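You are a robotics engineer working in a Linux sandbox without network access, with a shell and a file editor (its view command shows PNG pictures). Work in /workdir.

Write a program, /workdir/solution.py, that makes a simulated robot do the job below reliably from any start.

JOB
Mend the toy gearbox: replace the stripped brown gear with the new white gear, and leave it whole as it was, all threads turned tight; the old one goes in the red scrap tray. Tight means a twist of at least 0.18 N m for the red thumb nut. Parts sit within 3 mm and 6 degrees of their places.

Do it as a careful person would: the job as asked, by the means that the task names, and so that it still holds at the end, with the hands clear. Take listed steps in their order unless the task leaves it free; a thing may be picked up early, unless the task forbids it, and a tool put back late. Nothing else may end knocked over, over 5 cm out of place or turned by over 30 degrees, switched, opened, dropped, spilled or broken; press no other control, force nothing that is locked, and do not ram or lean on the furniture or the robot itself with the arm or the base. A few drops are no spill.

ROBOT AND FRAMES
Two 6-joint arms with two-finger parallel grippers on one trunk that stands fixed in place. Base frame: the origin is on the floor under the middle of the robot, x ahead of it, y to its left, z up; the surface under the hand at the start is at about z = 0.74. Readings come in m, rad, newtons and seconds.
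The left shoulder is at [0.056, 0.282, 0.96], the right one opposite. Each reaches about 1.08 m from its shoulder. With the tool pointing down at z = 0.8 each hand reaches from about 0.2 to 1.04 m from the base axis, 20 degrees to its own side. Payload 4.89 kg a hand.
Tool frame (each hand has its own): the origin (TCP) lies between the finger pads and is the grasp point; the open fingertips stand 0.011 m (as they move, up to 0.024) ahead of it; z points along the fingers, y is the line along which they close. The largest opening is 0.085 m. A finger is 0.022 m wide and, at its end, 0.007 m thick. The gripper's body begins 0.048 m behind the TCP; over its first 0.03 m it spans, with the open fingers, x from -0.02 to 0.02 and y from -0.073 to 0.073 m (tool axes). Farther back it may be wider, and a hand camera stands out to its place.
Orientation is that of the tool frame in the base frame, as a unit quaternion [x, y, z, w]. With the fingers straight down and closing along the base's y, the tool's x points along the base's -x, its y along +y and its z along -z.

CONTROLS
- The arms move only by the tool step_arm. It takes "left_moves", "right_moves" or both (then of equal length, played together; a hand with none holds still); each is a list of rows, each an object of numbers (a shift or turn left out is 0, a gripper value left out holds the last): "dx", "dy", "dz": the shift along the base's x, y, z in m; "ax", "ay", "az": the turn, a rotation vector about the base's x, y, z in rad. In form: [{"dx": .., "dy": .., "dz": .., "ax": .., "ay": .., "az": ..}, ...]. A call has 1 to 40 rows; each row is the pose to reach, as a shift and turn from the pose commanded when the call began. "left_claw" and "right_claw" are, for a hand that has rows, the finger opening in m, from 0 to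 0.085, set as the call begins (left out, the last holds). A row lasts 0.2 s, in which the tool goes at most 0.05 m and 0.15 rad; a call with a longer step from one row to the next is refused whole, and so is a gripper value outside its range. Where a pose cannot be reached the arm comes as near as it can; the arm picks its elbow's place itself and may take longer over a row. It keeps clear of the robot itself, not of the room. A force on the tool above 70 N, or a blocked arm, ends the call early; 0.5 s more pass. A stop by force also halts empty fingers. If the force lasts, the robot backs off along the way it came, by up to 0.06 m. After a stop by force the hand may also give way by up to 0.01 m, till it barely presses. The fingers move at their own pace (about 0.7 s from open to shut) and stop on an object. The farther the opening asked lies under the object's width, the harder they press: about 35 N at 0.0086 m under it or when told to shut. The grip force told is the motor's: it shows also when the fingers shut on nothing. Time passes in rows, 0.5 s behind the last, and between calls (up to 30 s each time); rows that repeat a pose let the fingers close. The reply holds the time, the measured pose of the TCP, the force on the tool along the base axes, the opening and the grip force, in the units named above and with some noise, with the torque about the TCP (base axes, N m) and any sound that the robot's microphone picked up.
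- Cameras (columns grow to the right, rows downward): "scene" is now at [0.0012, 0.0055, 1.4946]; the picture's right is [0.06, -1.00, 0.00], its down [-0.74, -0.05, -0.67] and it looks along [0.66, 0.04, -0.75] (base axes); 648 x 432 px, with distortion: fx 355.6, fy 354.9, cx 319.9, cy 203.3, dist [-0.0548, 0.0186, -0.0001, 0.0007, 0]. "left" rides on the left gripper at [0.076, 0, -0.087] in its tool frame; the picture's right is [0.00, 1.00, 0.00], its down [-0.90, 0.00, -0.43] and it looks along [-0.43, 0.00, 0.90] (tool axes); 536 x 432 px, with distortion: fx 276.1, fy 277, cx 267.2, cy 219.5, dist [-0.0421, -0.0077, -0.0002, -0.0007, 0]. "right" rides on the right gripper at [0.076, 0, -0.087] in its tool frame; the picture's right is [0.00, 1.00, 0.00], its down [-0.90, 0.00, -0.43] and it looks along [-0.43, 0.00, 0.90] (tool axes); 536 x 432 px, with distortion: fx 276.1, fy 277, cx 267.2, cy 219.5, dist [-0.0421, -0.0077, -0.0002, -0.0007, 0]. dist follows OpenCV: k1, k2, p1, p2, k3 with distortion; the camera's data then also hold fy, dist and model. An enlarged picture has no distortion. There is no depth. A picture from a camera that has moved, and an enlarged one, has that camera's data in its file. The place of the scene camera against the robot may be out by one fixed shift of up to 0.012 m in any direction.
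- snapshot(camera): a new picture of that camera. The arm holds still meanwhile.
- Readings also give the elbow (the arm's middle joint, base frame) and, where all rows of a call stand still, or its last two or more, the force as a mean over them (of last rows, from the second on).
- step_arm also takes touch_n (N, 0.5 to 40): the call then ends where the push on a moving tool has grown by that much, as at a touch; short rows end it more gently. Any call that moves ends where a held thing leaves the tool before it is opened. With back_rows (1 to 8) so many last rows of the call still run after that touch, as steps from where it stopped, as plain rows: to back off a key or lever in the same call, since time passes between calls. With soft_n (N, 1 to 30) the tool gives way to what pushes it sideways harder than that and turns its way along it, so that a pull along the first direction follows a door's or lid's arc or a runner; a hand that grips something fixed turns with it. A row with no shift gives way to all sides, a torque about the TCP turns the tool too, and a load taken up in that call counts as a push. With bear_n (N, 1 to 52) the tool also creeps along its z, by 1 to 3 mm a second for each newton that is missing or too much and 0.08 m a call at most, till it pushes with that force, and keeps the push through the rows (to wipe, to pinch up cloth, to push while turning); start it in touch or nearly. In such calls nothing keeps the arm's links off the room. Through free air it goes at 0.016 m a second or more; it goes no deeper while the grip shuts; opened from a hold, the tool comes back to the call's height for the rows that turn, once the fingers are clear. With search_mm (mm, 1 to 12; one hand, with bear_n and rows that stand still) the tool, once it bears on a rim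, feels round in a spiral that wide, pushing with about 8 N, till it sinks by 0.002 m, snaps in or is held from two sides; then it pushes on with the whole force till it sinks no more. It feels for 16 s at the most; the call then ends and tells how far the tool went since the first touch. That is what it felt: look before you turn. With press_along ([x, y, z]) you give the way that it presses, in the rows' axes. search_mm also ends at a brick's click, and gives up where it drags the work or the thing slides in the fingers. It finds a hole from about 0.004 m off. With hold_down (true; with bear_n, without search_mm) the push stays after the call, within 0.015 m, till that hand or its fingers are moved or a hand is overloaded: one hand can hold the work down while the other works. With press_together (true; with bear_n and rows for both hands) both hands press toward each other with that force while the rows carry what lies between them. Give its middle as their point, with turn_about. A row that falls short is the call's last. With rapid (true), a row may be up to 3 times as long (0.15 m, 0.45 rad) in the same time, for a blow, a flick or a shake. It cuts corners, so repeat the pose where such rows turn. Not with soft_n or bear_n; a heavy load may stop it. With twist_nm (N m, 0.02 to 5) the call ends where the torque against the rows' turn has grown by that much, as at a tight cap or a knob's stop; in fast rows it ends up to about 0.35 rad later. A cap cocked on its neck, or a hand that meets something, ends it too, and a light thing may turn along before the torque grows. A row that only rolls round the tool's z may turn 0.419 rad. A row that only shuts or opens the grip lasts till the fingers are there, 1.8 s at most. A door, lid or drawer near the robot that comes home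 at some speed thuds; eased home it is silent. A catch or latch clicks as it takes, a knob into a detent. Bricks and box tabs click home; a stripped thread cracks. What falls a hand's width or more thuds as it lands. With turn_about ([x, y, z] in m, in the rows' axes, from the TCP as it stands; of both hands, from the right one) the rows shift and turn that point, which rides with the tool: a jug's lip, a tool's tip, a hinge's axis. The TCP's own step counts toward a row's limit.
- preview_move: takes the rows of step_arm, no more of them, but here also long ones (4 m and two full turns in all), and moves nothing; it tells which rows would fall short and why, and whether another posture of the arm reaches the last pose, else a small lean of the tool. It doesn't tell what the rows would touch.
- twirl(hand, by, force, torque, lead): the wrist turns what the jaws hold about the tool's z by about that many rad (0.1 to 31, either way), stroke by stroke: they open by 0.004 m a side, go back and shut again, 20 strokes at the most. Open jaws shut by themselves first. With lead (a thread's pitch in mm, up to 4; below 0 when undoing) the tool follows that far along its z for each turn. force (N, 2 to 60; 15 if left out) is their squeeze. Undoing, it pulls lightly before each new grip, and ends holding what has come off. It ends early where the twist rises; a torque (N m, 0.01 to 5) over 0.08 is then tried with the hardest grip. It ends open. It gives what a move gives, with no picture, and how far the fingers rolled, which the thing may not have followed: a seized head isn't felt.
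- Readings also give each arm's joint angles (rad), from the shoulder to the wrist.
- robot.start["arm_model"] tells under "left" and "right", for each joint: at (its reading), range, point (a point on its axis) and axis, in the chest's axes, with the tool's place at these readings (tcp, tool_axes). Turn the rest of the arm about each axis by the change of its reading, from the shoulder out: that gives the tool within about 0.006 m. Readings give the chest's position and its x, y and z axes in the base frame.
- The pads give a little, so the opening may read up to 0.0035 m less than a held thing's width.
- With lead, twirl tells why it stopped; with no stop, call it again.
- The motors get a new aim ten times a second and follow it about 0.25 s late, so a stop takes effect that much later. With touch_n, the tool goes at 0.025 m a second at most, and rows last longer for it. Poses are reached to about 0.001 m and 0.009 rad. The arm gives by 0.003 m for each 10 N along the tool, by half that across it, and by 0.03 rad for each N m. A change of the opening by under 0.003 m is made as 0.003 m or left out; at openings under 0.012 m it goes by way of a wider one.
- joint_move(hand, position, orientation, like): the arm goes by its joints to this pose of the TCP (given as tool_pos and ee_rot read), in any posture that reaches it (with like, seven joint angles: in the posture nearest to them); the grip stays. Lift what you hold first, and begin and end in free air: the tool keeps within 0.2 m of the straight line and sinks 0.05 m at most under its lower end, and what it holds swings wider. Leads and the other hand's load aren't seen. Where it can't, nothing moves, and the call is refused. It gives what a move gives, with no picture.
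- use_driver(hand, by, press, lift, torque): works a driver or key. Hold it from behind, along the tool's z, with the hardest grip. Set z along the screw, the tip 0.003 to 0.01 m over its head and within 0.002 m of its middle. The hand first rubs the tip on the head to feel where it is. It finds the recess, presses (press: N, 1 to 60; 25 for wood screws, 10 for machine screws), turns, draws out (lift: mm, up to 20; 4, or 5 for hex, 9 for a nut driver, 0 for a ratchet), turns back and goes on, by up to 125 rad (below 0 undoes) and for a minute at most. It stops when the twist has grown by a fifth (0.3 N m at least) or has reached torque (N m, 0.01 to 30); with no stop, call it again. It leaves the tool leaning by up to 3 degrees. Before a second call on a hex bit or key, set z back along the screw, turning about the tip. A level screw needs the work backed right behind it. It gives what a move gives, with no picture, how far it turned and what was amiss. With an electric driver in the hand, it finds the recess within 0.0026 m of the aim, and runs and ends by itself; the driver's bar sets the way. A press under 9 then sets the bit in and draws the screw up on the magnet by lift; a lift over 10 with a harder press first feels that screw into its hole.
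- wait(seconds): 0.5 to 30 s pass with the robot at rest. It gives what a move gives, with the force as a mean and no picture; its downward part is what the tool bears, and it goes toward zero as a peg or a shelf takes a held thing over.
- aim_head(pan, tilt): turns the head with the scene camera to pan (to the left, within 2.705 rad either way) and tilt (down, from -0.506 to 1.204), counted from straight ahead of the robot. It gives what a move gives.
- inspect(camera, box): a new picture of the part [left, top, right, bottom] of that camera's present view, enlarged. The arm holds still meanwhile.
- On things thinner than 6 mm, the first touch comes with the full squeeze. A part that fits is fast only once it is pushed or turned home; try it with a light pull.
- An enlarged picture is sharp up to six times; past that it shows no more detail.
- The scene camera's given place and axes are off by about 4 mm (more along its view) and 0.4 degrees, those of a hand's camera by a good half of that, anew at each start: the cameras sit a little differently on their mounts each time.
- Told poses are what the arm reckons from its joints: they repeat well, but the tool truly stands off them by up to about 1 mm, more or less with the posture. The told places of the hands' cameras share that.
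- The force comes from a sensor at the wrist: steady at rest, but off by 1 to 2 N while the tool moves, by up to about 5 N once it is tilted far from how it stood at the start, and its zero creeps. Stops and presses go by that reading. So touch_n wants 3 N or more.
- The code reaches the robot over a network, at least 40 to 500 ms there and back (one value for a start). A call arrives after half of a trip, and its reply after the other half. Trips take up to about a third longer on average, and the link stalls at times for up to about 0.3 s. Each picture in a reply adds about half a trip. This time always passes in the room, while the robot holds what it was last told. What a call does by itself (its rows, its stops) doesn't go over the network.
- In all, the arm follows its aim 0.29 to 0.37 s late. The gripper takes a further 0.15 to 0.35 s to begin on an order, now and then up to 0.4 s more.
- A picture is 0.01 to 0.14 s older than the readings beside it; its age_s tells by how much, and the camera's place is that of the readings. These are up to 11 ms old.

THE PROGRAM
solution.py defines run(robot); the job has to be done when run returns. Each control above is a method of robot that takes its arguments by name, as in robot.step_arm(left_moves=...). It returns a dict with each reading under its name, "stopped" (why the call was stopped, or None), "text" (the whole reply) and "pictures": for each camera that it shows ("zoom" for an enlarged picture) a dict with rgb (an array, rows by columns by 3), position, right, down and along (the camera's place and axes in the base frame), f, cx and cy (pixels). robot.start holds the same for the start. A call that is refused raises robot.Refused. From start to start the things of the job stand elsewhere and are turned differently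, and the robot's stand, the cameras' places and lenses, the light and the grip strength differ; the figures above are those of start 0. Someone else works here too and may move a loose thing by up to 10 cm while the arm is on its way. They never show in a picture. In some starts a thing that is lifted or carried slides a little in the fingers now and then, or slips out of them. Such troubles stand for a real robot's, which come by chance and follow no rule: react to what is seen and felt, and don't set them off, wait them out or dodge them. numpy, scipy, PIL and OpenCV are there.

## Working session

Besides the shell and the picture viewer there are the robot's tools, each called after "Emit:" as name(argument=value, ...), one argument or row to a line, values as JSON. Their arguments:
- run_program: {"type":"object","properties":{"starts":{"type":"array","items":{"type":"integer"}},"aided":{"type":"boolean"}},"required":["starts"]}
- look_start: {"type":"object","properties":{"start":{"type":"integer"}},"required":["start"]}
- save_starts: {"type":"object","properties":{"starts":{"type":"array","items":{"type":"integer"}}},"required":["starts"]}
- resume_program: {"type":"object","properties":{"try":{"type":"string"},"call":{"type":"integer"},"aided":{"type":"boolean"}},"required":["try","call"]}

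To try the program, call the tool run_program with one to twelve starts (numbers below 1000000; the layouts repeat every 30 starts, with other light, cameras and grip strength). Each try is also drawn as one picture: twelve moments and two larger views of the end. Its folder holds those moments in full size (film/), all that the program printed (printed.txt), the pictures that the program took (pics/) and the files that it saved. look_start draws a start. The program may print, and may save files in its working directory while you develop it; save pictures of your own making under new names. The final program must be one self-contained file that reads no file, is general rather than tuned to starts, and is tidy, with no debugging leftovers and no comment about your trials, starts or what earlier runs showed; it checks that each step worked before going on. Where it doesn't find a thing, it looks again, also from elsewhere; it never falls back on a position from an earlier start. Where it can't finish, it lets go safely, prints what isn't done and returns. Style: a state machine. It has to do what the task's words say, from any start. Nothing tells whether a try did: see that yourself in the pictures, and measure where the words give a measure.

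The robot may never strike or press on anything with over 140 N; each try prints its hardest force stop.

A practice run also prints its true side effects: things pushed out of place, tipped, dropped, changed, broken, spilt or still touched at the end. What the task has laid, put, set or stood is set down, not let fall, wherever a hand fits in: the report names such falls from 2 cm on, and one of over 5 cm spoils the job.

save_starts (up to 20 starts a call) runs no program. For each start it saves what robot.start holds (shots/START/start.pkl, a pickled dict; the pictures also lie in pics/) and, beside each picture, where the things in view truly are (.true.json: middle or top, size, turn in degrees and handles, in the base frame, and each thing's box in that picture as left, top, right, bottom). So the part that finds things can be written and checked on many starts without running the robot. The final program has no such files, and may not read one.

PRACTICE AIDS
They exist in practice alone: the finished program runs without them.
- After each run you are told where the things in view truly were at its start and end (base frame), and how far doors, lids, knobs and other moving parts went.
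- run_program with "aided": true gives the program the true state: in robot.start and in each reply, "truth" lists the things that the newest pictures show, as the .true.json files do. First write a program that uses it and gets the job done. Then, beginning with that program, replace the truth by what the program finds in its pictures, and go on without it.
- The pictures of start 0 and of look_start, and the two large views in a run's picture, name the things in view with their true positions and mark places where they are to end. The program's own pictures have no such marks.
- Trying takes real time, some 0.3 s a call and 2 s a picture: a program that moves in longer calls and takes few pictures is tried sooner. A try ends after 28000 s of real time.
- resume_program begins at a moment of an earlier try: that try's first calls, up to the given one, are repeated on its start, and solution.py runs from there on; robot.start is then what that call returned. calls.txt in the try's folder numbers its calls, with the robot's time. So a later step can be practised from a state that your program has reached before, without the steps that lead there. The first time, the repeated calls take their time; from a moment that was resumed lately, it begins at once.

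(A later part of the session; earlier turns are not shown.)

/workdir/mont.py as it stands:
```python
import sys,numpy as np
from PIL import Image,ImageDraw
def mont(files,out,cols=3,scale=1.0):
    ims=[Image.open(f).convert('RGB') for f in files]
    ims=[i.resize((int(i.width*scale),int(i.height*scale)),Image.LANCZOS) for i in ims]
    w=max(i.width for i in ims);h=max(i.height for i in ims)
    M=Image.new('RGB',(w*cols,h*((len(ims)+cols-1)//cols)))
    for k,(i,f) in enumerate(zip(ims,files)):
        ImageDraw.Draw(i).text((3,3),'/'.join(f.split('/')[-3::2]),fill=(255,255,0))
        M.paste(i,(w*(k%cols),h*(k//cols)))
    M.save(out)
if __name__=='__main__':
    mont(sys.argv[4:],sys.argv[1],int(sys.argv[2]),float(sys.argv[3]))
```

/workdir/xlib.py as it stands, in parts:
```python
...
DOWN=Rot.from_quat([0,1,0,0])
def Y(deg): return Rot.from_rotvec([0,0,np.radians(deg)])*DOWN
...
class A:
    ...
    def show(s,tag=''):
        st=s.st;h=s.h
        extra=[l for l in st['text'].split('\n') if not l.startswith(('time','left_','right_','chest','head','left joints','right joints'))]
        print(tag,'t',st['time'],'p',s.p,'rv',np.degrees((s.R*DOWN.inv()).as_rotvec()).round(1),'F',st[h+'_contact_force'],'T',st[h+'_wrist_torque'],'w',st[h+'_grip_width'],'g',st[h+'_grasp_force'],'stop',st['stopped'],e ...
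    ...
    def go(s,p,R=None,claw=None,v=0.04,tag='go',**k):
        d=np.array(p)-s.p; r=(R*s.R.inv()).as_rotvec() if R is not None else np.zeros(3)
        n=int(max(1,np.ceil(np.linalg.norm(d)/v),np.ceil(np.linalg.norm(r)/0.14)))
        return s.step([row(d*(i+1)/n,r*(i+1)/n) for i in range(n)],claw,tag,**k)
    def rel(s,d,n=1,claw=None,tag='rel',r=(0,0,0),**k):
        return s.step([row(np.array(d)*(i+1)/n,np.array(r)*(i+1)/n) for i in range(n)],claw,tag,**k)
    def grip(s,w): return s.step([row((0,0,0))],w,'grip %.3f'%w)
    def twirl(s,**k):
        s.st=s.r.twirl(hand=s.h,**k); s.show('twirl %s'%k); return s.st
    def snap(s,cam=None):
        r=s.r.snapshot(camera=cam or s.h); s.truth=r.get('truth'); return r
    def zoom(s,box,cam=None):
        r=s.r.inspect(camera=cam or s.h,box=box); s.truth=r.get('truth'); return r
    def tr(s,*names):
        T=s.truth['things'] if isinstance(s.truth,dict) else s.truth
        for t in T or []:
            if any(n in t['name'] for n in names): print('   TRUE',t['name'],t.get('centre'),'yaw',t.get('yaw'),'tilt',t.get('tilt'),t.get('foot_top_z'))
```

View /workdir/my/a.png

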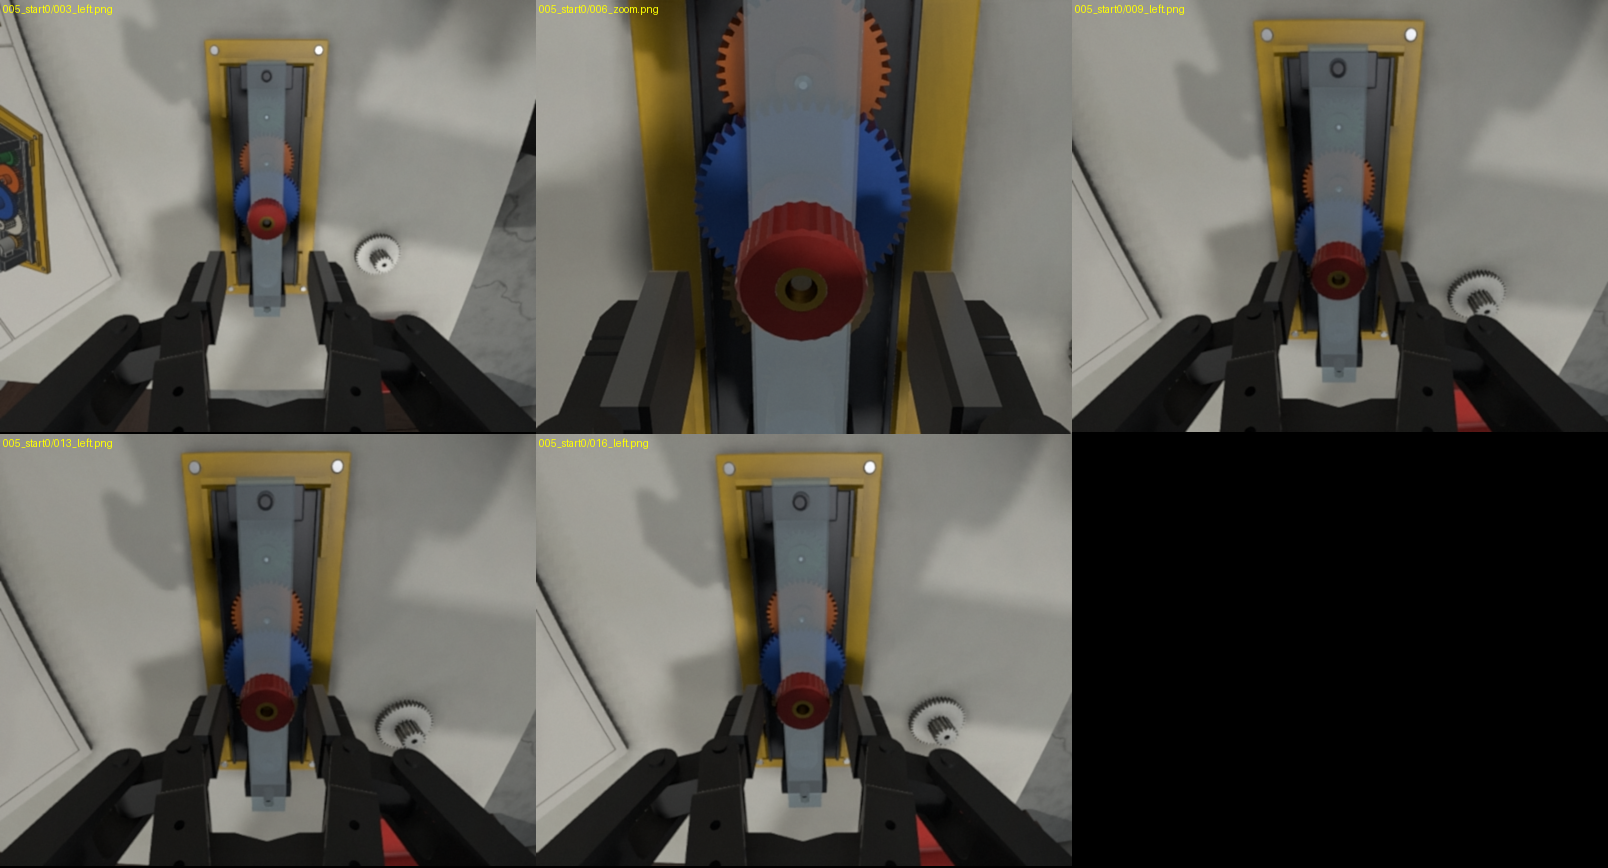

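```bash
cd /workdir; cat > x2.py <<'E'
def run(robot):
    a=A(robot,'left')
    print(robot.start.keys())
    a.st=robot.wait(seconds=0.5)
    z=0.798
    for i in range(12):
        a.go([0.722,0.02,z+0.025])
        st=a.twirl(by=-6.28,force=15,lead=-1.0)
        a.snap(); a.tr('nut')
        z=[t for t in a.truth if 'nut' in t['name']][0]['foot_top_z'][0]
        if st['left_grasp_force']>2: break
    print(st['text'])
    a.rel([0,0,0.03],3)
    a.snap(); a.tr('nut')
E
cat xlib.py x2.py > solution.py
```

```text
(no output)
```

Emit:
resume_program(
  try="runs/005_start0",
  call=13,
  aided=true,
)

```text
start 0: the program ran to its end; ended at 243 s after 18 calls; force stops 0; side effects: gearbox nut is still touched; picture: runs/006_start0/film.png
truly, at the start (base frame, m): gearbox case middle [0.722, 0.02, 0.776], turned -90.0 degrees; new white gear middle [0.615, 0.086, 0.751], turned 137.0 degrees; orange gear middle [0.722, -0.009, 0.759], turned -90.0 degrees; green gear middle [0.722, -0.042, 0.762], turned -90.0 degrees; blue gear middle [0.722, 0.02, 0.768], turned -90.0 degrees; clear bridge middle [0.722, 0.02, 0.791], turned -90.0 degrees; red thumb nut middle [0.722, 0.02, 0.803], turned -90.0 degrees; stripped brown gear middle [0.722, 0.053, 0.763], turned -90.0 degrees; scrap tray top [0.59, 0.222, 0.744], turned -88.0 degrees; red lamp lens middle [0.587, -0.355, 0.747], turned -90.0 degrees; red scrap tray middle [0.59, 0.222, 0.752], turned -88.0 degrees; green power button middle [0.587, -0.41, 0.752], turned -90.0 degrees; circuit board middle [0.702, -0.345, 0.748], turned 0.0 degrees
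truly, at the end (base frame, m): gearbox case middle [0.723, 0.019, 0.776], turned -90.0 degrees; new white gear middle [0.615, 0.086, 0.751], turned 137.0 degrees; orange gear middle [0.723, -0.009, 0.759], turned -90.0 degrees; green gear middle [0.722, -0.042, 0.762], turned -90.0 degrees; blue gear middle [0.722, 0.02, 0.768], turned -90.0 degrees; clear bridge middle [0.723, 0.02, 0.791], turned -90.0 degrees; red thumb nut middle [0.723, 0.02, 0.845], turned 130.0 degrees; stripped brown gear middle [0.722, 0.053, 0.763], turned -90.0 degrees; scrap tray top [0.59, 0.222, 0.744], turned -88.0 degrees; red scrap tray middle [0.59, 0.222, 0.752], turned -88.0 degrees; gearbox leaflet middle [0.996, -0.08, 0.873], turned -82.0 degrees; red lamp lens middle [0.587, -0.355, 0.747], turned -90.0 degrees; green power button middle [0.587, -0.41, 0.752], turned -90.0 degrees; circuit board middle [0.702, -0.345, 0.748], turned 0.0 degrees
.0 stop None ['fingers rolled: -6.283', 'strokes: 3']
   TRUE red thumb nut [0.722, 0.02, 0.807] yaw -92.0 tilt 0 [0.8, 0.814]
go t 152.6 p [0.7217 0.0197 0.8252] rv [ 0.5  0.6 88.8] F [0.8, 0.2, 0.4] T [-0.03, 0.11, -0.01] w 0.0388 g 0.1 stop None []
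twirl {'by': -6.28, 'force': 15, 'lead': -1.0} t 186.7 p [0.7226 0.0198 0.828 ] rv [-0.3  0.8 88.7] F [0.8, 0.8, 0.4] T [-0.14, 0.1, -0.01] w 0.0388 g 0.0 stop None ['fingers rolled: -6.283', 'strokes: 3']
   TRUE red thumb nut [0.722, 0.02, 0.808] yaw -92.0 tilt 0 [0.801, 0.815]
go t 187.8 p [0.7214 0.0198 0.8259] rv [-0.3  0.8 88.7] F [0.6, 0.3, 0.4] T [-0.04, 0.07, -0.01] w 0.0388 g 0.0 stop None []
twirl {'by': -6.28, 'force': 15, 'lead': -1.0} t 222.2 p [0.722  0.0204 0.8283] rv [-0.6  0.4 88.5] F [0.5, 1.3, 0.7] T [-0.19, 0.07, -0.01] w 0.0388 g 0.1 stop None ['fingers rolled: -6.283', 'strokes: 3']
   TRUE red thumb nut [0.722, 0.02, 0.809] yaw -92.0 tilt 0 [0.802, 0.816]
go t 223.3 p [0.7221 0.0204 0.8274] rv [-0.6  0.4 88.5] F [0.3, 0.5, 0.9] T [-0.08, 0.05, 0.0] w 0.0388 g 0.1 stop None []
twirl {'by': -6.28, 'force': 15, 'lead': -1.0} t 241.0 p [0.7225 0.0204 0.8331] rv [ -0.9   0.1 128.7] F [0.7, -0.1, 0.5] T [0.01, 0.09, -0.01] w 0.026 g 34.6 stop it has come off its thread and is still held ['fingers rolled: -3.84', 'strokes: 2', 'stopped: it has come off its thread and is still held']
   TRUE red thumb nut [0.723, 0.02, 0.815] yaw 130.0 tilt 1 [0.807, 0.822]
time: 241.0
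left_tool_pos: [0.7225, 0.0204, 0.8331]
left_ee_rot: [0.901, -0.433, 0.006, 0.001]
left_contact_force: [0.7, -0.1, 0.5]
left_wrist_torque: [0.01, 0.09, -0.01]
left_grip_width: 0.026
left_grasp_force: 34.6
left_joint angles: [0.368, 0.817, 0.0, 1.223, 2.051, 1.567, 2.613]
left_elbow: [0.346, 0.302, 1.2511]
right_tool_pos: [0.5308, -0.1825, 1.0359]
right_ee_rot: [0.001, 1.0, 0.0, 0.0]
right_contact_force: [-0.1, 0.1, -0.7]
right_wrist_torque: [0.0, -0.01, 0.0]
right_grip_width: 0.0852
right_grasp_force: 0.0
right_joint angles: [0.211, 0.077, 0.0, 1.768, 1.845, 1.571, 0.211]
right_elbow: [0.0901, -0.406, 1.3839]
chest position: [0.0001, 0.0001, 0.9601]
chest axes: [[1.0, 0.0, 0.0], [0.0, 1.0, 0.0], [0.0, 0.0, 1.0]]
head pan, tilt: [0.063, 0.843]
fingers rolled: -3.84
strokes: 2
stopped: it has come off its thread and is still held
rel t 242.5 p [0.7228 0.0204 0.8631] rv [ -0.9   0.1 128.7] F [1.6, 0.7, 0.3] T [-0.11, 0.22, -0.01] w 0.026 g 34.5 stop None []
   TRUE red thumb nut [0.723, 0.02, 0.845] yaw 130.0 tilt 1 [0.837, 0.852]
```

```bash
cd /workdir; cat > x3.py <<'E'
def run(robot):
    a=A(robot,'left')
    a.st=robot.wait(seconds=0.5)
    a.zoom([200,220,335,330])
    a.go([0.66,-0.14,0.86],Y(90))
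    a.go([0.66,-0.14,0.772],Y(90))
    a.rel([0,0,-0.015],5,touch_n=3)
    a.grip(0.04)
    a.zoom([200,220,335,330]); a.tr('nut')
    a.rel([0,0,0.1],3)
    a.go([0.722,0.02,0.84],Y(90))
    a.zoom([200,170,335,280]); a.tr('nut','bridge','case')
    a.go([0.722,0.02,0.811],Y(90))
    a.grip(0.016)
    a.snap()
    a.rel([0,0,0.015],8)
    a.snap(); a.tr('bridge','case')
    a.rel([0,0,0.03],4)
    a.snap(); a.tr('bridge','case')
    a.zoom([200,220,335,330])
    a.go([0.60,-0.12,0.86],Y(90))
    a.go([0.60,-0.12,0.772],Y(90))
    a.rel([0,0,-0.015],5,touch_n=3)
    a.grip(0.04)
    a.snap(); a.tr('bridge')
    a.rel([0,0,0.1],3)
    a.snap()
    a.go([0.722,0.02,0.84],Y(90))
    a.snap(); a.tr('blue','case')
    a.zoom([200,150,335,260])
    a.go([0.63,0.02,0.80],Rot.from_rotvec([0,-0.8,0])*DOWN,claw=0.085)
    a.zoom([180,170,356,300])
E
cat xlib.py x3.py > solution.py
```

```text
(no output)
```

Emit:
resume_program(
  try="runs/006_start0",
  call=31,
  aided=true,
)

```text
start 0: the program ran to its end; ended at 273 s after 30 calls; force stops 0; side effects: none; picture: runs/007_start0/film.png
truly, at the start (base frame, m): gearbox case middle [0.722, 0.02, 0.776], turned -90.0 degrees; new white gear middle [0.615, 0.086, 0.751], turned 137.0 degrees; orange gear middle [0.722, -0.009, 0.759], turned -90.0 degrees; green gear middle [0.722, -0.042, 0.762], turned -90.0 degrees; blue gear middle [0.722, 0.02, 0.768], turned -90.0 degrees; clear bridge middle [0.722, 0.02, 0.791], turned -90.0 degrees; red thumb nut middle [0.722, 0.02, 0.803], turned -90.0 degrees; stripped brown gear middle [0.722, 0.053, 0.763], turned -90.0 degrees; scrap tray top [0.59, 0.222, 0.744], turned -88.0 degrees; red lamp lens middle [0.587, -0.355, 0.747], turned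 -90.0 degrees; red scrap tray middle [0.59, 0.222, 0.752], turned -88.0 degrees; green power button middle [0.587, -0.41, 0.752], turned -90.0 degrees; circuit board middle [0.702, -0.345, 0.748], turned 0.0 degrees
truly, at the end (base frame, m): gearbox case middle [0.723, 0.019, 0.776], turned -90.0 degrees; new white gear middle [0.615, 0.086, 0.751], turned 137.0 degrees; orange gear middle [0.723, -0.009, 0.759], turned -90.0 degrees; green gear middle [0.722, -0.042, 0.762], turned -90.0 degrees; blue gear middle [0.722, 0.02, 0.768], turned -90.0 degrees; clear bridge middle [0.612, -0.108, 0.745], turned -90.0 degrees; red thumb nut middle [0.653, -0.137, 0.747], turned 93.0 degrees; stripped brown gear middle [0.722, 0.053, 0.763], turned -90.0 degrees; red scrap tray middle [0.59, 0.222, 0.752], turned -88.0 degrees; red lamp lens middle [0.587, -0.355, 0.747], turned -90.0 degrees; green power button middle [0.587, -0.41, 0.752], turned -90.0 degrees; gearbox leaflet middle [0.996, -0.08, 0.873], turned -82.0 degrees; circuit board middle [0.702, -0.345, 0.748], turned 0.0 degrees
.807]
   TRUE clear bridge [0.723, 0.02, 0.791] yaw -90.0 tilt 0 [0.786, 0.796]
   TRUE red thumb nut [0.653, -0.137, 0.747] yaw 93.0 tilt 0 [0.74, 0.754]
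go t 253.8 p [0.7222 0.0205 0.8107] rv [-0.1 -0.3 90.2] F [0.5, -0.7, 0.4] T [0.08, 0.06, 0.0] w 0.0399 g 0.0 stop None []
grip 0.016 t 255.2 p [0.7222 0.0207 0.8108] rv [-0.3 -0.1 90.2] F [0.3, -0.2, 0.9] T [0.03, 0.04, 0.01] w 0.0219 g 21.5 stop None []
rel t 257.7 p [0.7223 0.0208 0.8259] rv [-0.3 -0.1 90.2] F [0.4, 0.2, -0.5] T [-0.04, 0.05, -0.02] w 0.0219 g 20.5 stop None []
   TRUE gearbox case [0.723, 0.019, 0.776] yaw -90.0 tilt 0 [0.746, 0.807]
   TRUE clear bridge [0.722, 0.02, 0.806] yaw -90.0 tilt 0 [0.801, 0.811]
rel t 259.4 p [0.7224 0.0206 0.8561] rv [-0.3 -0.1 90.2] F [0.9, 0.9, -0.3] T [-0.13, 0.13, -0.02] w 0.0219 g 20.5 stop None []
   TRUE gearbox case [0.723, 0.019, 0.776] yaw -90.0 tilt 0 [0.746, 0.807]
   TRUE clear bridge [0.722, 0.019, 0.836] yaw -90.0 tilt 0 [0.831, 0.841]
go t 261.5 p [ 0.6109 -0.1074  0.8595] rv [-0.3 -0.1 90.2] F [0.5, 0.6, 0.0] T [-0.08, 0.07, -0.01] w 0.0219 g 20.6 stop None ['left hand out of reach, approached as far as the arm can: row 5 (row 5: the arm would meet the other arm; short by 0.017 m and 0.0 rad)']
go t 262.4 p [ 0.6111 -0.1072  0.8583] rv [-0.3 -0.1 90.2] F [0.0, 0.4, 0.2] T [-0.06, 0.0, 0.0] w 0.0219 g 20.9 stop None ['left hand out of reach, approached as far as the arm can: row 1 (row 1: the arm would meet the other arm; short by 0.028 m and 0.0 rad)']
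rel t 263.5 p [ 0.6113 -0.1072  0.8572] rv [-0.3 -0.1 90.2] F [0.0, 0.5, 0.4] T [-0.07, -0.01, -0.01] w 0.0219 g 21.1 stop None ['left hand out of reach, approached as far as the arm can: row 2 (row 2: the arm would meet the other arm; short by 0.005 m and 0.0 rad)']
grip 0.040 t 265.0 p [ 0.6113 -0.1072  0.8572] rv [-0.3 -0.1 90.2] F [0.3, 0.5, 0.7] T [-0.06, 0.04, -0.01] w 0.0405 g 0.0 stop None []
   TRUE clear bridge [0.612, -0.108, 0.745] yaw -90.0 tilt 0 [0.74, 0.75]
rel t 266.5 p [ 0.6113 -0.1073  0.9572] rv [-0.3 -0.1 90.2] F [0.9, 0.0, 0.2] T [0.0, 0.12, -0.02] w 0.0405 g 0.0 stop None []
go t 268.6 p [0.7214 0.0199 0.8402] rv [ 0.   0.1 89.7] F [0.6, 0.4, 1.3] T [-0.05, 0.08, -0.01] w 0.0405 g 0.1 stop None []
   TRUE gearbox case [0.723, 0.019, 0.776] yaw -90.0 tilt 0 [0.746, 0.807]
   TRUE blue gear [0.722, 0.02, 0.768] yaw -90.0 tilt 0 [0.752, 0.785]
go t 272.3 p [0.6301 0.0202 0.8003] rv [ -0.1 -46.    0. ] F [-2.0, -0.4, -1.6] T [0.07, -0.44, 0.1] w 0.0852 g 0.0 stop None []
```

```bash
cd /workdir; head -14 runs/007_start0/printed.txt; ls runs/007_start0/pics/*.png | wc -l;  python3 mont.py my/a.png 4 0.9 $(ls runs/007_start0/pics/*.png | tail -12)
```

```text
go t 245.9 p [ 0.6599 -0.1388  0.8602] rv [ 0.1  0.1 90.6] F [0.0, 0.5, -0.3] T [-0.09, 0.0, -0.01] w 0.026 g 34.8 stop None []
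go t 246.8 p [ 0.6605 -0.1383  0.8565] rv [-0.   0.1 90.6] F [0.7, 0.6, 0.9] T [-0.08, 0.09, 0.0] w 0.026 g 34.9 stop None ['left hand out of reach, approached as far as the arm can: row 1 (row 1: the arm would meet the other arm; short by 0.026 m and 0.0 rad)']
rel t 247.9 p [ 0.6605 -0.1383  0.8556] rv [-0.   0.1 90.6] F [0.5, 0.8, 1.1] T [-0.12, 0.07, 0.0] w 0.026 g 35.4 stop None ['left hand out of reach, approached as far as the arm can: row 2 (row 2: the arm would meet the other arm; short by 0.005 m and 0.0 rad)']
grip 0.040 t 249.2 p [ 0.6605 -0.1383  0.8556] rv [-0.   0.1 90.6] F [0.6, 0.8, 1.1] T [-0.12, 0.08, 0.0] w 0.0399 g 0.1 stop None []
   TRUE red thumb nut [0.653, -0.137, 0.747] yaw 93.0 tilt 0 [0.74, 0.754]
rel t 250.7 p [ 0.6609 -0.1383  0.9552] rv [-0.1  0.1 90.6] F [0.7, 1.2, 0.2] T [-0.18, 0.09, -0.01] w 0.0399 g 0.1 stop None []
go t 252.6 p [0.7213 0.0194 0.8403] rv [ 0.4  0.1 89.7] F [0.4, -0.2, 0.8] T [0.03, 0.04, -0.01] w 0.0399 g 0.1 stop None []
   TRUE gearbox case [0.723, 0.019, 0.776] yaw -90.0 tilt 0 [0.746, 0.807]
   TRUE clear bridge [0.723, 0.02, 0.791] yaw -90.0 tilt 0 [0.786, 0.796]
   TRUE red thumb nut [0.653, -0.137, 0.747] yaw 93.0 tilt 0 [0.74, 0.754]
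go t 253.8 p [0.7222 0.0205 0.8107] rv [-0.1 -0.3 90.2] F [0.5, -0.7, 0.4] T [0.08, 0.06, 0.0] w 0.0399 g 0.0 stop None []
grip 0.016 t 255.2 p [0.7222 0.0207 0.8108] rv [-0.3 -0.1 90.2] F [0.3, -0.2, 0.9] T [0.03, 0.04, 0.01] w 0.0219 g 21.5 stop None []
rel t 257.7 p [0.7223 0.0208 0.8259] rv [-0.3 -0.1 90.2] F [0.4, 0.2, -0.5] T [-0.04, 0.05, -0.02] w 0.0219 g 20.5 stop None []
   TRUE gearbox case [0.723, 0.019, 0.776] yaw -90.0 tilt 0 [0.746, 0.807]
13
```

View /workdir/my/a.png

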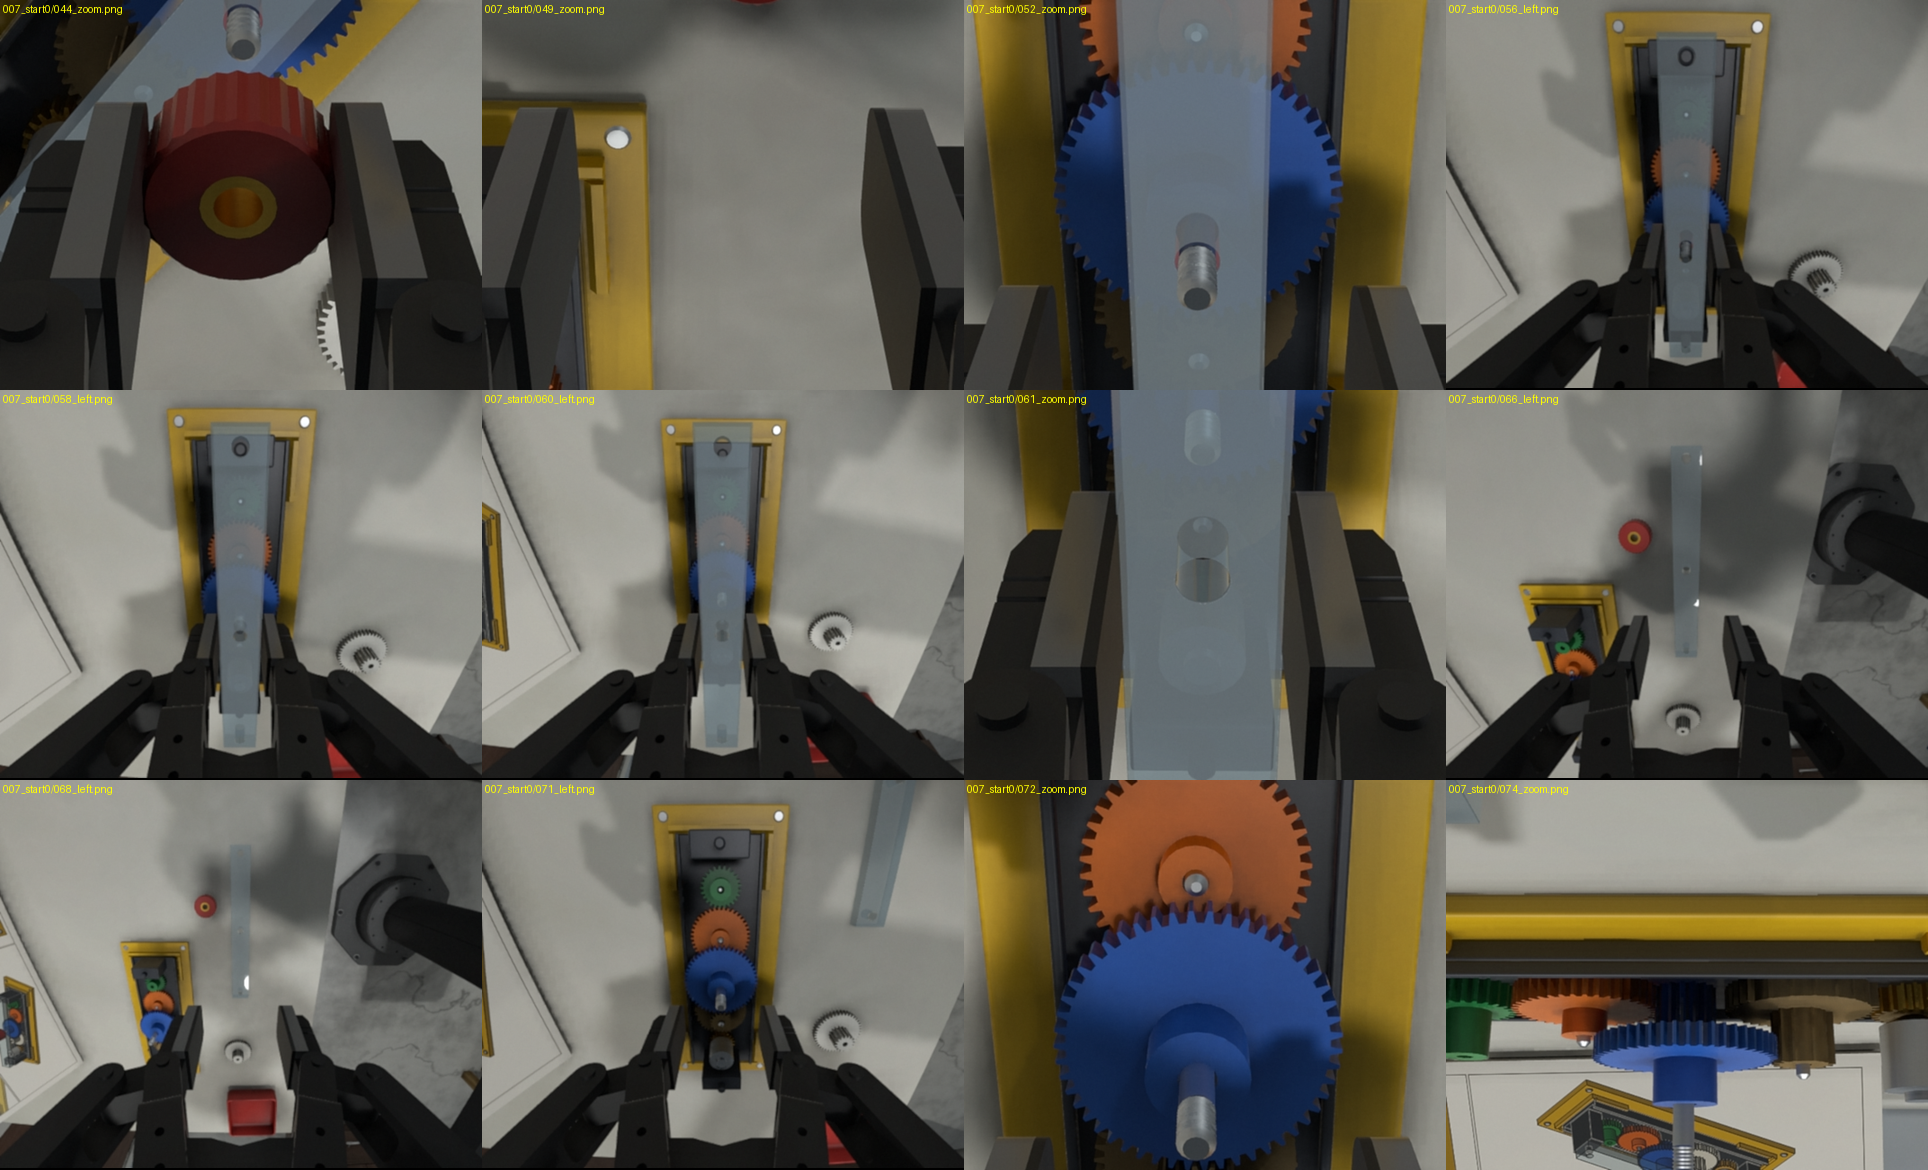

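```bash
cd /workdir; cat > x4.py <<'E'
def run(robot):
    b=A(robot,'right'); b.st=robot.wait(seconds=0.5)
    b.go([0.35,-0.65,1.05])
    a=A(robot,'left'); a.st=b.st
    a.go([0.66,0.02,0.88],Y(90))
    a.go([0.66,-0.04,0.785],Y(90))
    for w in (0.016,0.026,0.04):
        a.grip(w)
        a.go([0.66,-0.04,0.768],Y(90))
        a.rel([0,0,-0.012],12,touch_n=3)
        a.st=robot.wait(seconds=0.5);a.show()
        a.rel([0,0,0.01])
    a.go([0.66,-0.04,0.86],Y(90),claw=0.032)
    a.go([0.722,0.02,0.84],Y(90))
    a.go([0.722,0.02,0.7995],Y(90))
    a.grip(0.010)
    a.zoom([200,200,335,310])
    a.rel([0,0,0.03],10)
    a.rel([0,0,0.04],4)
    a.zoom([200,200,335,310]); a.tr('blue','case','orange','brown')
    a.zoom([280,120,380,200],'scene')
    a.go([0.66,-0.05,0.87],Y(90))
    a.go([0.66,-0.05,0.795],Y(90))
    a.rel([0,0,-0.015],8,touch_n=3)
    a.grip(0.03)
    a.zoom([200,200,335,310]); a.tr('blue')
    a.rel([0,0,0.08],3)
    a.go([0.722,0.0535,0.84],Y(90))
    a.snap()
    a.zoom([200,150,335,260])
    a.go([0.722,0.0535,0.784],Y(90))
    a.grip(0.008)
    a.zoom([200,200,335,310])
    a.rel([0,0,0.03],10)
    a.rel([0,0,0.05],4)
    a.zoom([200,200,335,310]); a.tr('brown','case')
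    a.go([0.59,0.222,0.86],Y(90))
    a.go([0.59,0.222,0.785],Y(90))
    a.rel([0,0,-0.015],8,touch_n=3)
    a.grip(0.03)
    a.rel([0,0,0.08],3)
    a.snap(); a.tr('brown','tray')
    a.go([0.722,0.0535,0.83],Y(90),claw=0.085)
    a.snap()
    a.zoom([200,150,335,260])
    a.go([0.63,0.02,0.80],Rot.from_rotvec([0,-0.8,0])*DOWN,claw=0.085)
    a.zoom([250,170,400,290])
    a.zoom([130,170,280,290])
E
cat xlib.py x4.py > solution.py
```

```text
(no output)
```

Emit:
resume_program(
  try="runs/007_start0",
  call=61,
  aided=true,
)

```text
start 0: the program ran to its end; ended at 341 s after 55 calls; force stops 0; side effects: none; picture: runs/008_start0/film.png
truly, at the start (base frame, m): gearbox case middle [0.722, 0.02, 0.776], turned -90.0 degrees; new white gear middle [0.615, 0.086, 0.751], turned 137.0 degrees; orange gear middle [0.722, -0.009, 0.759], turned -90.0 degrees; green gear middle [0.722, -0.042, 0.762], turned -90.0 degrees; blue gear middle [0.722, 0.02, 0.768], turned -90.0 degrees; clear bridge middle [0.722, 0.02, 0.791], turned -90.0 degrees; red thumb nut middle [0.722, 0.02, 0.803], turned -90.0 degrees; stripped brown gear middle [0.722, 0.053, 0.763], turned -90.0 degrees; scrap tray top [0.59, 0.222, 0.744], turned -88.0 degrees; red lamp lens middle [0.587, -0.355, 0.747], turned -90.0 degrees; red scrap tray middle [0.59, 0.222, 0.752], turned -88.0 degrees; green power button middle [0.587, -0.41, 0.752], turned -90.0 degrees; circuit board middle [0.702, -0.345, 0.748], turned 0.0 degrees
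truly, at the end (base frame, m): gearbox case middle [0.722, 0.02, 0.776], turned -90.0 degrees; new white gear middle [0.615, 0.086, 0.751], turned 137.0 degrees; orange gear middle [0.722, -0.009, 0.759], turned -90.0 degrees; green gear middle [0.722, -0.042, 0.762], turned -90.0 degrees; blue gear middle [0.66, -0.049, 0.756], turned -88.0 degrees; clear bridge middle [0.612, -0.108, 0.745], turned -90.0 degrees; red thumb nut middle [0.653, -0.137, 0.747], turned 93.0 degrees; stripped brown gear middle [0.591, 0.221, 0.755], turned -90.0 degrees; red scrap tray middle [0.59, 0.222, 0.752], turned -88.0 degrees; gearbox leaflet middle [0.996, -0.08, 0.873], turned -82.0 degrees; circuit board middle [0.702, -0.345, 0.748], turned 0.0 degrees; red lamp lens middle [0.587, -0.355, 0.747], turned -90.0 degrees; nine-volt battery middle [0.597, -0.67, 0.748], turned -90.0 degrees; handset case middle [0.597, -0.53, 0.748], turned -90.0 degrees; green power button middle [0.587, -0.41, 0.752], turned -90.0 degrees
0] w 0.0299 g 0.1 stop None []
   TRUE blue gear [0.66, -0.049, 0.756] yaw -88.0 tilt 0 [0.74, 0.773]
rel t 317.1 p [ 0.6596 -0.0496  0.8673] rv [ 0.3  0.3 89.6] F [0.8, -0.3, 0.8] T [0.04, 0.1, -0.02] w 0.0299 g 0.1 stop None []
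go t 318.6 p [0.7222 0.0532 0.8409] rv [-0.1 -0.1 90. ] F [0.2, 0.5, 0.9] T [-0.09, 0.01, -0.02] w 0.0299 g 0.1 stop None []
go t 320.1 p [0.7215 0.0534 0.7832] rv [-0.1 -0.3 90. ] F [0.7, 0.2, 1.1] T [-0.05, 0.09, 0.01] w 0.0299 g 0.1 stop None []
grip 0.008 t 322.1 p [0.7218 0.0537 0.7833] rv [-0.1 -0.3 90. ] F [1.0, 0.0, 1.3] T [-0.01, 0.14, 0.0] w 0.016 g 23.9 stop None []
rel t 325.0 p [0.7219 0.0538 0.8134] rv [-0.1 -0.3 90. ] F [0.8, 0.2, 1.1] T [-0.04, 0.11, -0.01] w 0.016 g 23.4 stop None []
rel t 326.5 p [0.7222 0.0539 0.8632] rv [-0.1 -0.3 90. ] F [0.7, 0.6, 0.6] T [-0.1, 0.09, -0.02] w 0.016 g 23.8 stop None []
   TRUE gearbox case [0.722, 0.02, 0.776] yaw -90.0 tilt 0 [0.746, 0.807]
   TRUE stripped brown gear [0.722, 0.053, 0.843] yaw -90.0 tilt 0 [0.832, 0.854]
   TRUE handset case [0.597, -0.53, 0.748] yaw -90.0 tilt 0 [0.74, 0.756]
go t 328.8 p [0.5897 0.2218 0.8602] rv [ 0.   0.1 90. ] F [0.4, 0.4, 0.4] T [-0.05, 0.04, -0.01] w 0.016 g 23.8 stop None []
go t 329.9 p [0.5904 0.2218 0.7847] rv [ 0.   0.1 90. ] F [0.2, 0.7, 0.6] T [-0.1, 0.02, 0.0] w 0.016 g 23.5 stop None []
rel t 332.0 p [0.5903 0.2217 0.7753] rv [ 0.   0.3 90. ] F [0.3, 0.4, 1.3] T [-0.08, 0.03, 0.0] w 0.016 g 23.5 stop stopped in row 7 (left hand): the force on the tool changed by as much as was asked; the commanded pose now lies on the row's line, as far along as the tool got ["stopped in row 7 (left hand): the force on the tool changed by as much as was asked; the commanded pose now lies on the row's line, as far along as the tool got"]
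grip 0.030 t 333.5 p [0.5904 0.2217 0.7754] rv [ 0.   0.3 90. ] F [0.4, 0.7, 1.2] T [-0.11, 0.05, 0.0] w 0.0299 g 0.0 stop None []
rel t 334.8 p [0.5902 0.2217 0.8557] rv [ 0.   0.1 90. ] F [-0.2, -0.1, 1.2] T [0.01, -0.02, -0.01] w 0.0299 g 0.2 stop None []
   TRUE stripped brown gear [0.591, 0.221, 0.755] yaw -90.0 tilt 0 [0.744, 0.766]
   TRUE scrap tray None yaw -88.0 tilt None None
   TRUE red scrap tray [0.59, 0.222, 0.752] yaw -88.0 tilt 0 [0.74, 0.764]
go t 337.2 p [0.7221 0.0535 0.8301] rv [ 0.1 -0.  90.2] F [0.5, 0.3, 0.5] T [-0.06, 0.07, -0.01] w 0.0852 g 0.1 stop None []
go t 340.9 p [0.6294 0.0202 0.8003] rv [  0.1 -46.3   0.1] F [-1.5, -1.3, -0.4] T [0.15, -0.27, 0.16] w 0.0852 g 0.1 stop None []
```

```bash
cd /workdir; head -36 runs/008_start0/printed.txt | cut -c1-190;  python3 mont.py my/a.png 4 0.9 $(ls runs/008_start0/pics/*.png | tail -13)
```

```text
go t 276.9 p [ 0.3499 -0.6498  1.0496] rv [ 0.2 -0.1  0. ] F [0.1, 0.1, -0.3] T [-0.02, 0.04, -0.04] w 0.0852 g 0.1 stop None []
go t 280.2 p [0.6603 0.0204 0.8794] rv [ 0.6 -0.  90.2] F [0.7, -0.6, 0.7] T [0.08, 0.09, -0.03] w 0.0852 g 0.0 stop None []
go t 281.6 p [ 0.6603 -0.0406  0.7849] rv [-0.1  0.1 89.6] F [0.8, 0.0, 0.5] T [-0.01, 0.12, 0.0] w 0.0852 g 0.1 stop None []
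grip 0.016 t 283.5 p [ 0.6603 -0.0403  0.7851] rv [-0.3  0.1 89.6] F [0.5, -0.4, 0.4] T [0.05, 0.07, 0.0] w 0.016 g 0.2 stop None []
go t 284.4 p [ 0.6601 -0.0404  0.7685] rv [-0.3  0.1 90.2] F [0.4, -0.3, 0.7] T [0.03, 0.06, 0.02] w 0.016 g 0.1 stop None []
rel t 286.4 p [ 0.6599 -0.0407  0.7641] rv [-0.1  0.1 90.2] F [0.0, 0.3, 1.3] T [-0.03, -0.02, 0.0] w 0.016 g 0.0 stop stopped in row 7 (left hand): the force on the tool changed by as much 
 t 287.5 p [ 0.66   -0.0407  0.7641] rv [-0.3  0.1 90.2] F [-0.1, 0.2, 0.5] T [-0.03, -0.01, 0.0] w 0.016 g 0.0 stop None []
rel t 288.4 p [ 0.6597 -0.0403  0.7737] rv [-0.3  0.1 90.2] F [0.8, 0.9, 1.0] T [-0.14, 0.12, -0.01] w 0.016 g 0.0 stop None []
grip 0.026 t 289.8 p [ 0.6597 -0.0404  0.7737] rv [-0.3  0.1 90.2] F [0.8, 0.7, 1.1] T [-0.11, 0.11, -0.02] w 0.026 g 0.0 stop None []
go t 290.7 p [ 0.6598 -0.0395  0.7694] rv [ 0.1 -0.3 90.2] F [-0.5, 1.2, 3.1] T [-0.09, 0.0, 0.01] w 0.026 g 0.0 stop None []
rel t 291.9 p [ 0.6596 -0.0395  0.7693] rv [ 0.1 -0.1 90.2] F [-0.3, -0.1, 0.8] T [-0.06, 0.21, -0.04] w 0.0257 g 0.0 stop stopped in row 3 (left hand): the force on the tool changed by as m
 t 293.0 p [ 0.6596 -0.0395  0.7693] rv [ 0.1 -0.1 90.2] F [-0.5, 0.0, 0.9] T [-0.04, 0.19, -0.02] w 0.0257 g 0.2 stop None []
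rel t 293.9 p [ 0.6596 -0.0394  0.7789] rv [ 0.1 -0.1 90.2] F [0.7, -0.5, 0.6] T [0.06, 0.09, -0.02] w 0.026 g 0.0 stop None []
grip 0.040 t 295.2 p [ 0.6595 -0.0395  0.7789] rv [ 0.1 -0.1 90.2] F [0.9, -0.2, 0.4] T [0.02, 0.13, -0.01] w 0.0399 g 0.1 stop None []
go t 296.2 p [ 0.6606 -0.0405  0.7684] rv [ 0.3 -0.3 90.2] F [0.0, 0.4, 0.8] T [-0.07, 0.0, 0.01] w 0.0399 g 0.0 stop None []
rel t 297.3 p [ 0.6606 -0.0403  0.7681] rv [ 0.1 -0.3 90.2] F [0.2, 0.3, 1.4] T [-0.06, 0.03, 0.0] w 0.0399 g 0.0 stop stopped in row 3 (left hand): the force on the tool changed by as much 
 t 298.5 p [ 0.6606 -0.0403  0.7682] rv [ 0.1 -0.1 90.2] F [0.2, 0.3, 0.9] T [-0.06, 0.03, 0.0] w 0.0399 g 0.2 stop None []
rel t 299.4 p [ 0.6605 -0.0398  0.778 ] rv [ 0.1 -0.1 90.2] F [0.1, 0.6, 0.3] T [-0.1, 0.01, -0.01] w 0.0399 g 0.0 stop None []
go t 300.7 p [ 0.6596 -0.0403  0.8602] rv [ 0.   0.  89.6] F [0.6, 0.2, 0.2] T [-0.04, 0.09, -0.02] w 0.032 g 0.0 stop None []
go t 302.0 p [0.7223 0.0208 0.8397] rv [ 0.1  0.1 90.1] F [0.7, -0.1, 1.0] T [0.01, 0.08, 0.0] w 0.032 g 0.0 stop None []
go t 303.1 p [0.7227 0.0192 0.7993] rv [ 0.1 -0.1 90.1] F [-0.5, -0.4, 1.1] T [0.05, -0.07, 0.0] w 0.032 g 0.0 stop None []
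grip 0.010 t 305.2 p [0.7217 0.0191 0.7997] rv [-0.  -0.1 90.1] F [-0.5, 0.1, 0.9] T [-0.02, -0.08, 0.0] w 0.018 g 24.0 stop None []
rel t 308.1 p [0.7216 0.0195 0.8299] rv [ 0.1 -0.1 90.1] F [0.6, 0.3, -0.4] T [-0.06, 0.07, -0.02] w 0.018 g 23.9 stop None []
rel t 309.6 p [0.7218 0.0194 0.8701] rv [ 0.1 -0.1 90.1] F [0.2, 0.7, 0.3] T [-0.1, 0.03, -0.02] w 0.018 g 23.9 stop None []
   TRUE gearbox case [0.722, 0.02, 0.776] yaw -90.0 tilt 0 [0.746, 0.807]
   TRUE orange gear [0.722, -0.009, 0.759] yaw -90.0 tilt 0 [0.752, 0.766]
   TRUE blue gear [0.722, 0.02, 0.839] yaw -88.0 tilt 0 [0.823, 0.856]
   TRUE stripped brown gear [0.722, 0.053, 0.763] yaw -90.0 tilt 0 [0.752, 0.774]
   TRUE handset case [0.597, -0.53, 0.748] yaw -90.0 tilt 0 [0.74, 0.756]
go t 311.4 p [ 0.6603 -0.0505  0.8691] rv [-0.5  0.1 90.2] F [0.8, 0.7, 0.2] T [-0.11, 0.11, 0.0] w 0.018 g 23.8 stop None []
go t 312.5 p [ 0.66   -0.0497  0.7958] rv [ 0.1  0.1 89.6] F [0.4, 0.1, 1.3] T [-0.02, 0.07, -0.01] w 0.018 g 23.9 stop None []
rel t 314.3 p [ 0.6599 -0.0497  0.7875] rv [ 0.3  0.3 89.6] F [0.9, 0.7, 1.6] T [-0.11, 0.12, 0.0] w 0.018 g 24.4 stop stopped in row 6 (left hand): the force on the tool changed by as much 
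grip 0.030 t 315.6 p [ 0.6599 -0.0497  0.7875] rv [ 0.3  0.3 89.6] F [1.0, 0.7, 1.0] T [-0.11, 0.13, 0.0] w 0.0299 g 0.1 stop None []
   TRUE blue gear [0.66, -0.049, 0.756] yaw -88.0 tilt 0 [0.74, 0.773]
rel t 317.1 p [ 0.6596 -0.0496  0.8673] rv [ 0.3  0.3 89.6] F [0.8, -0.3, 0.8] T [0.04, 0.1, -0.02] w 0.0299 g 0.1 stop None []
go t 318.6 p [0.7222 0.0532 0.8409] rv [-0.1 -0.1 90. ] F [0.2, 0.5, 0.9] T [-0.09, 0.01, -0.02] w 0.0299 g 0.1 stop None []
```

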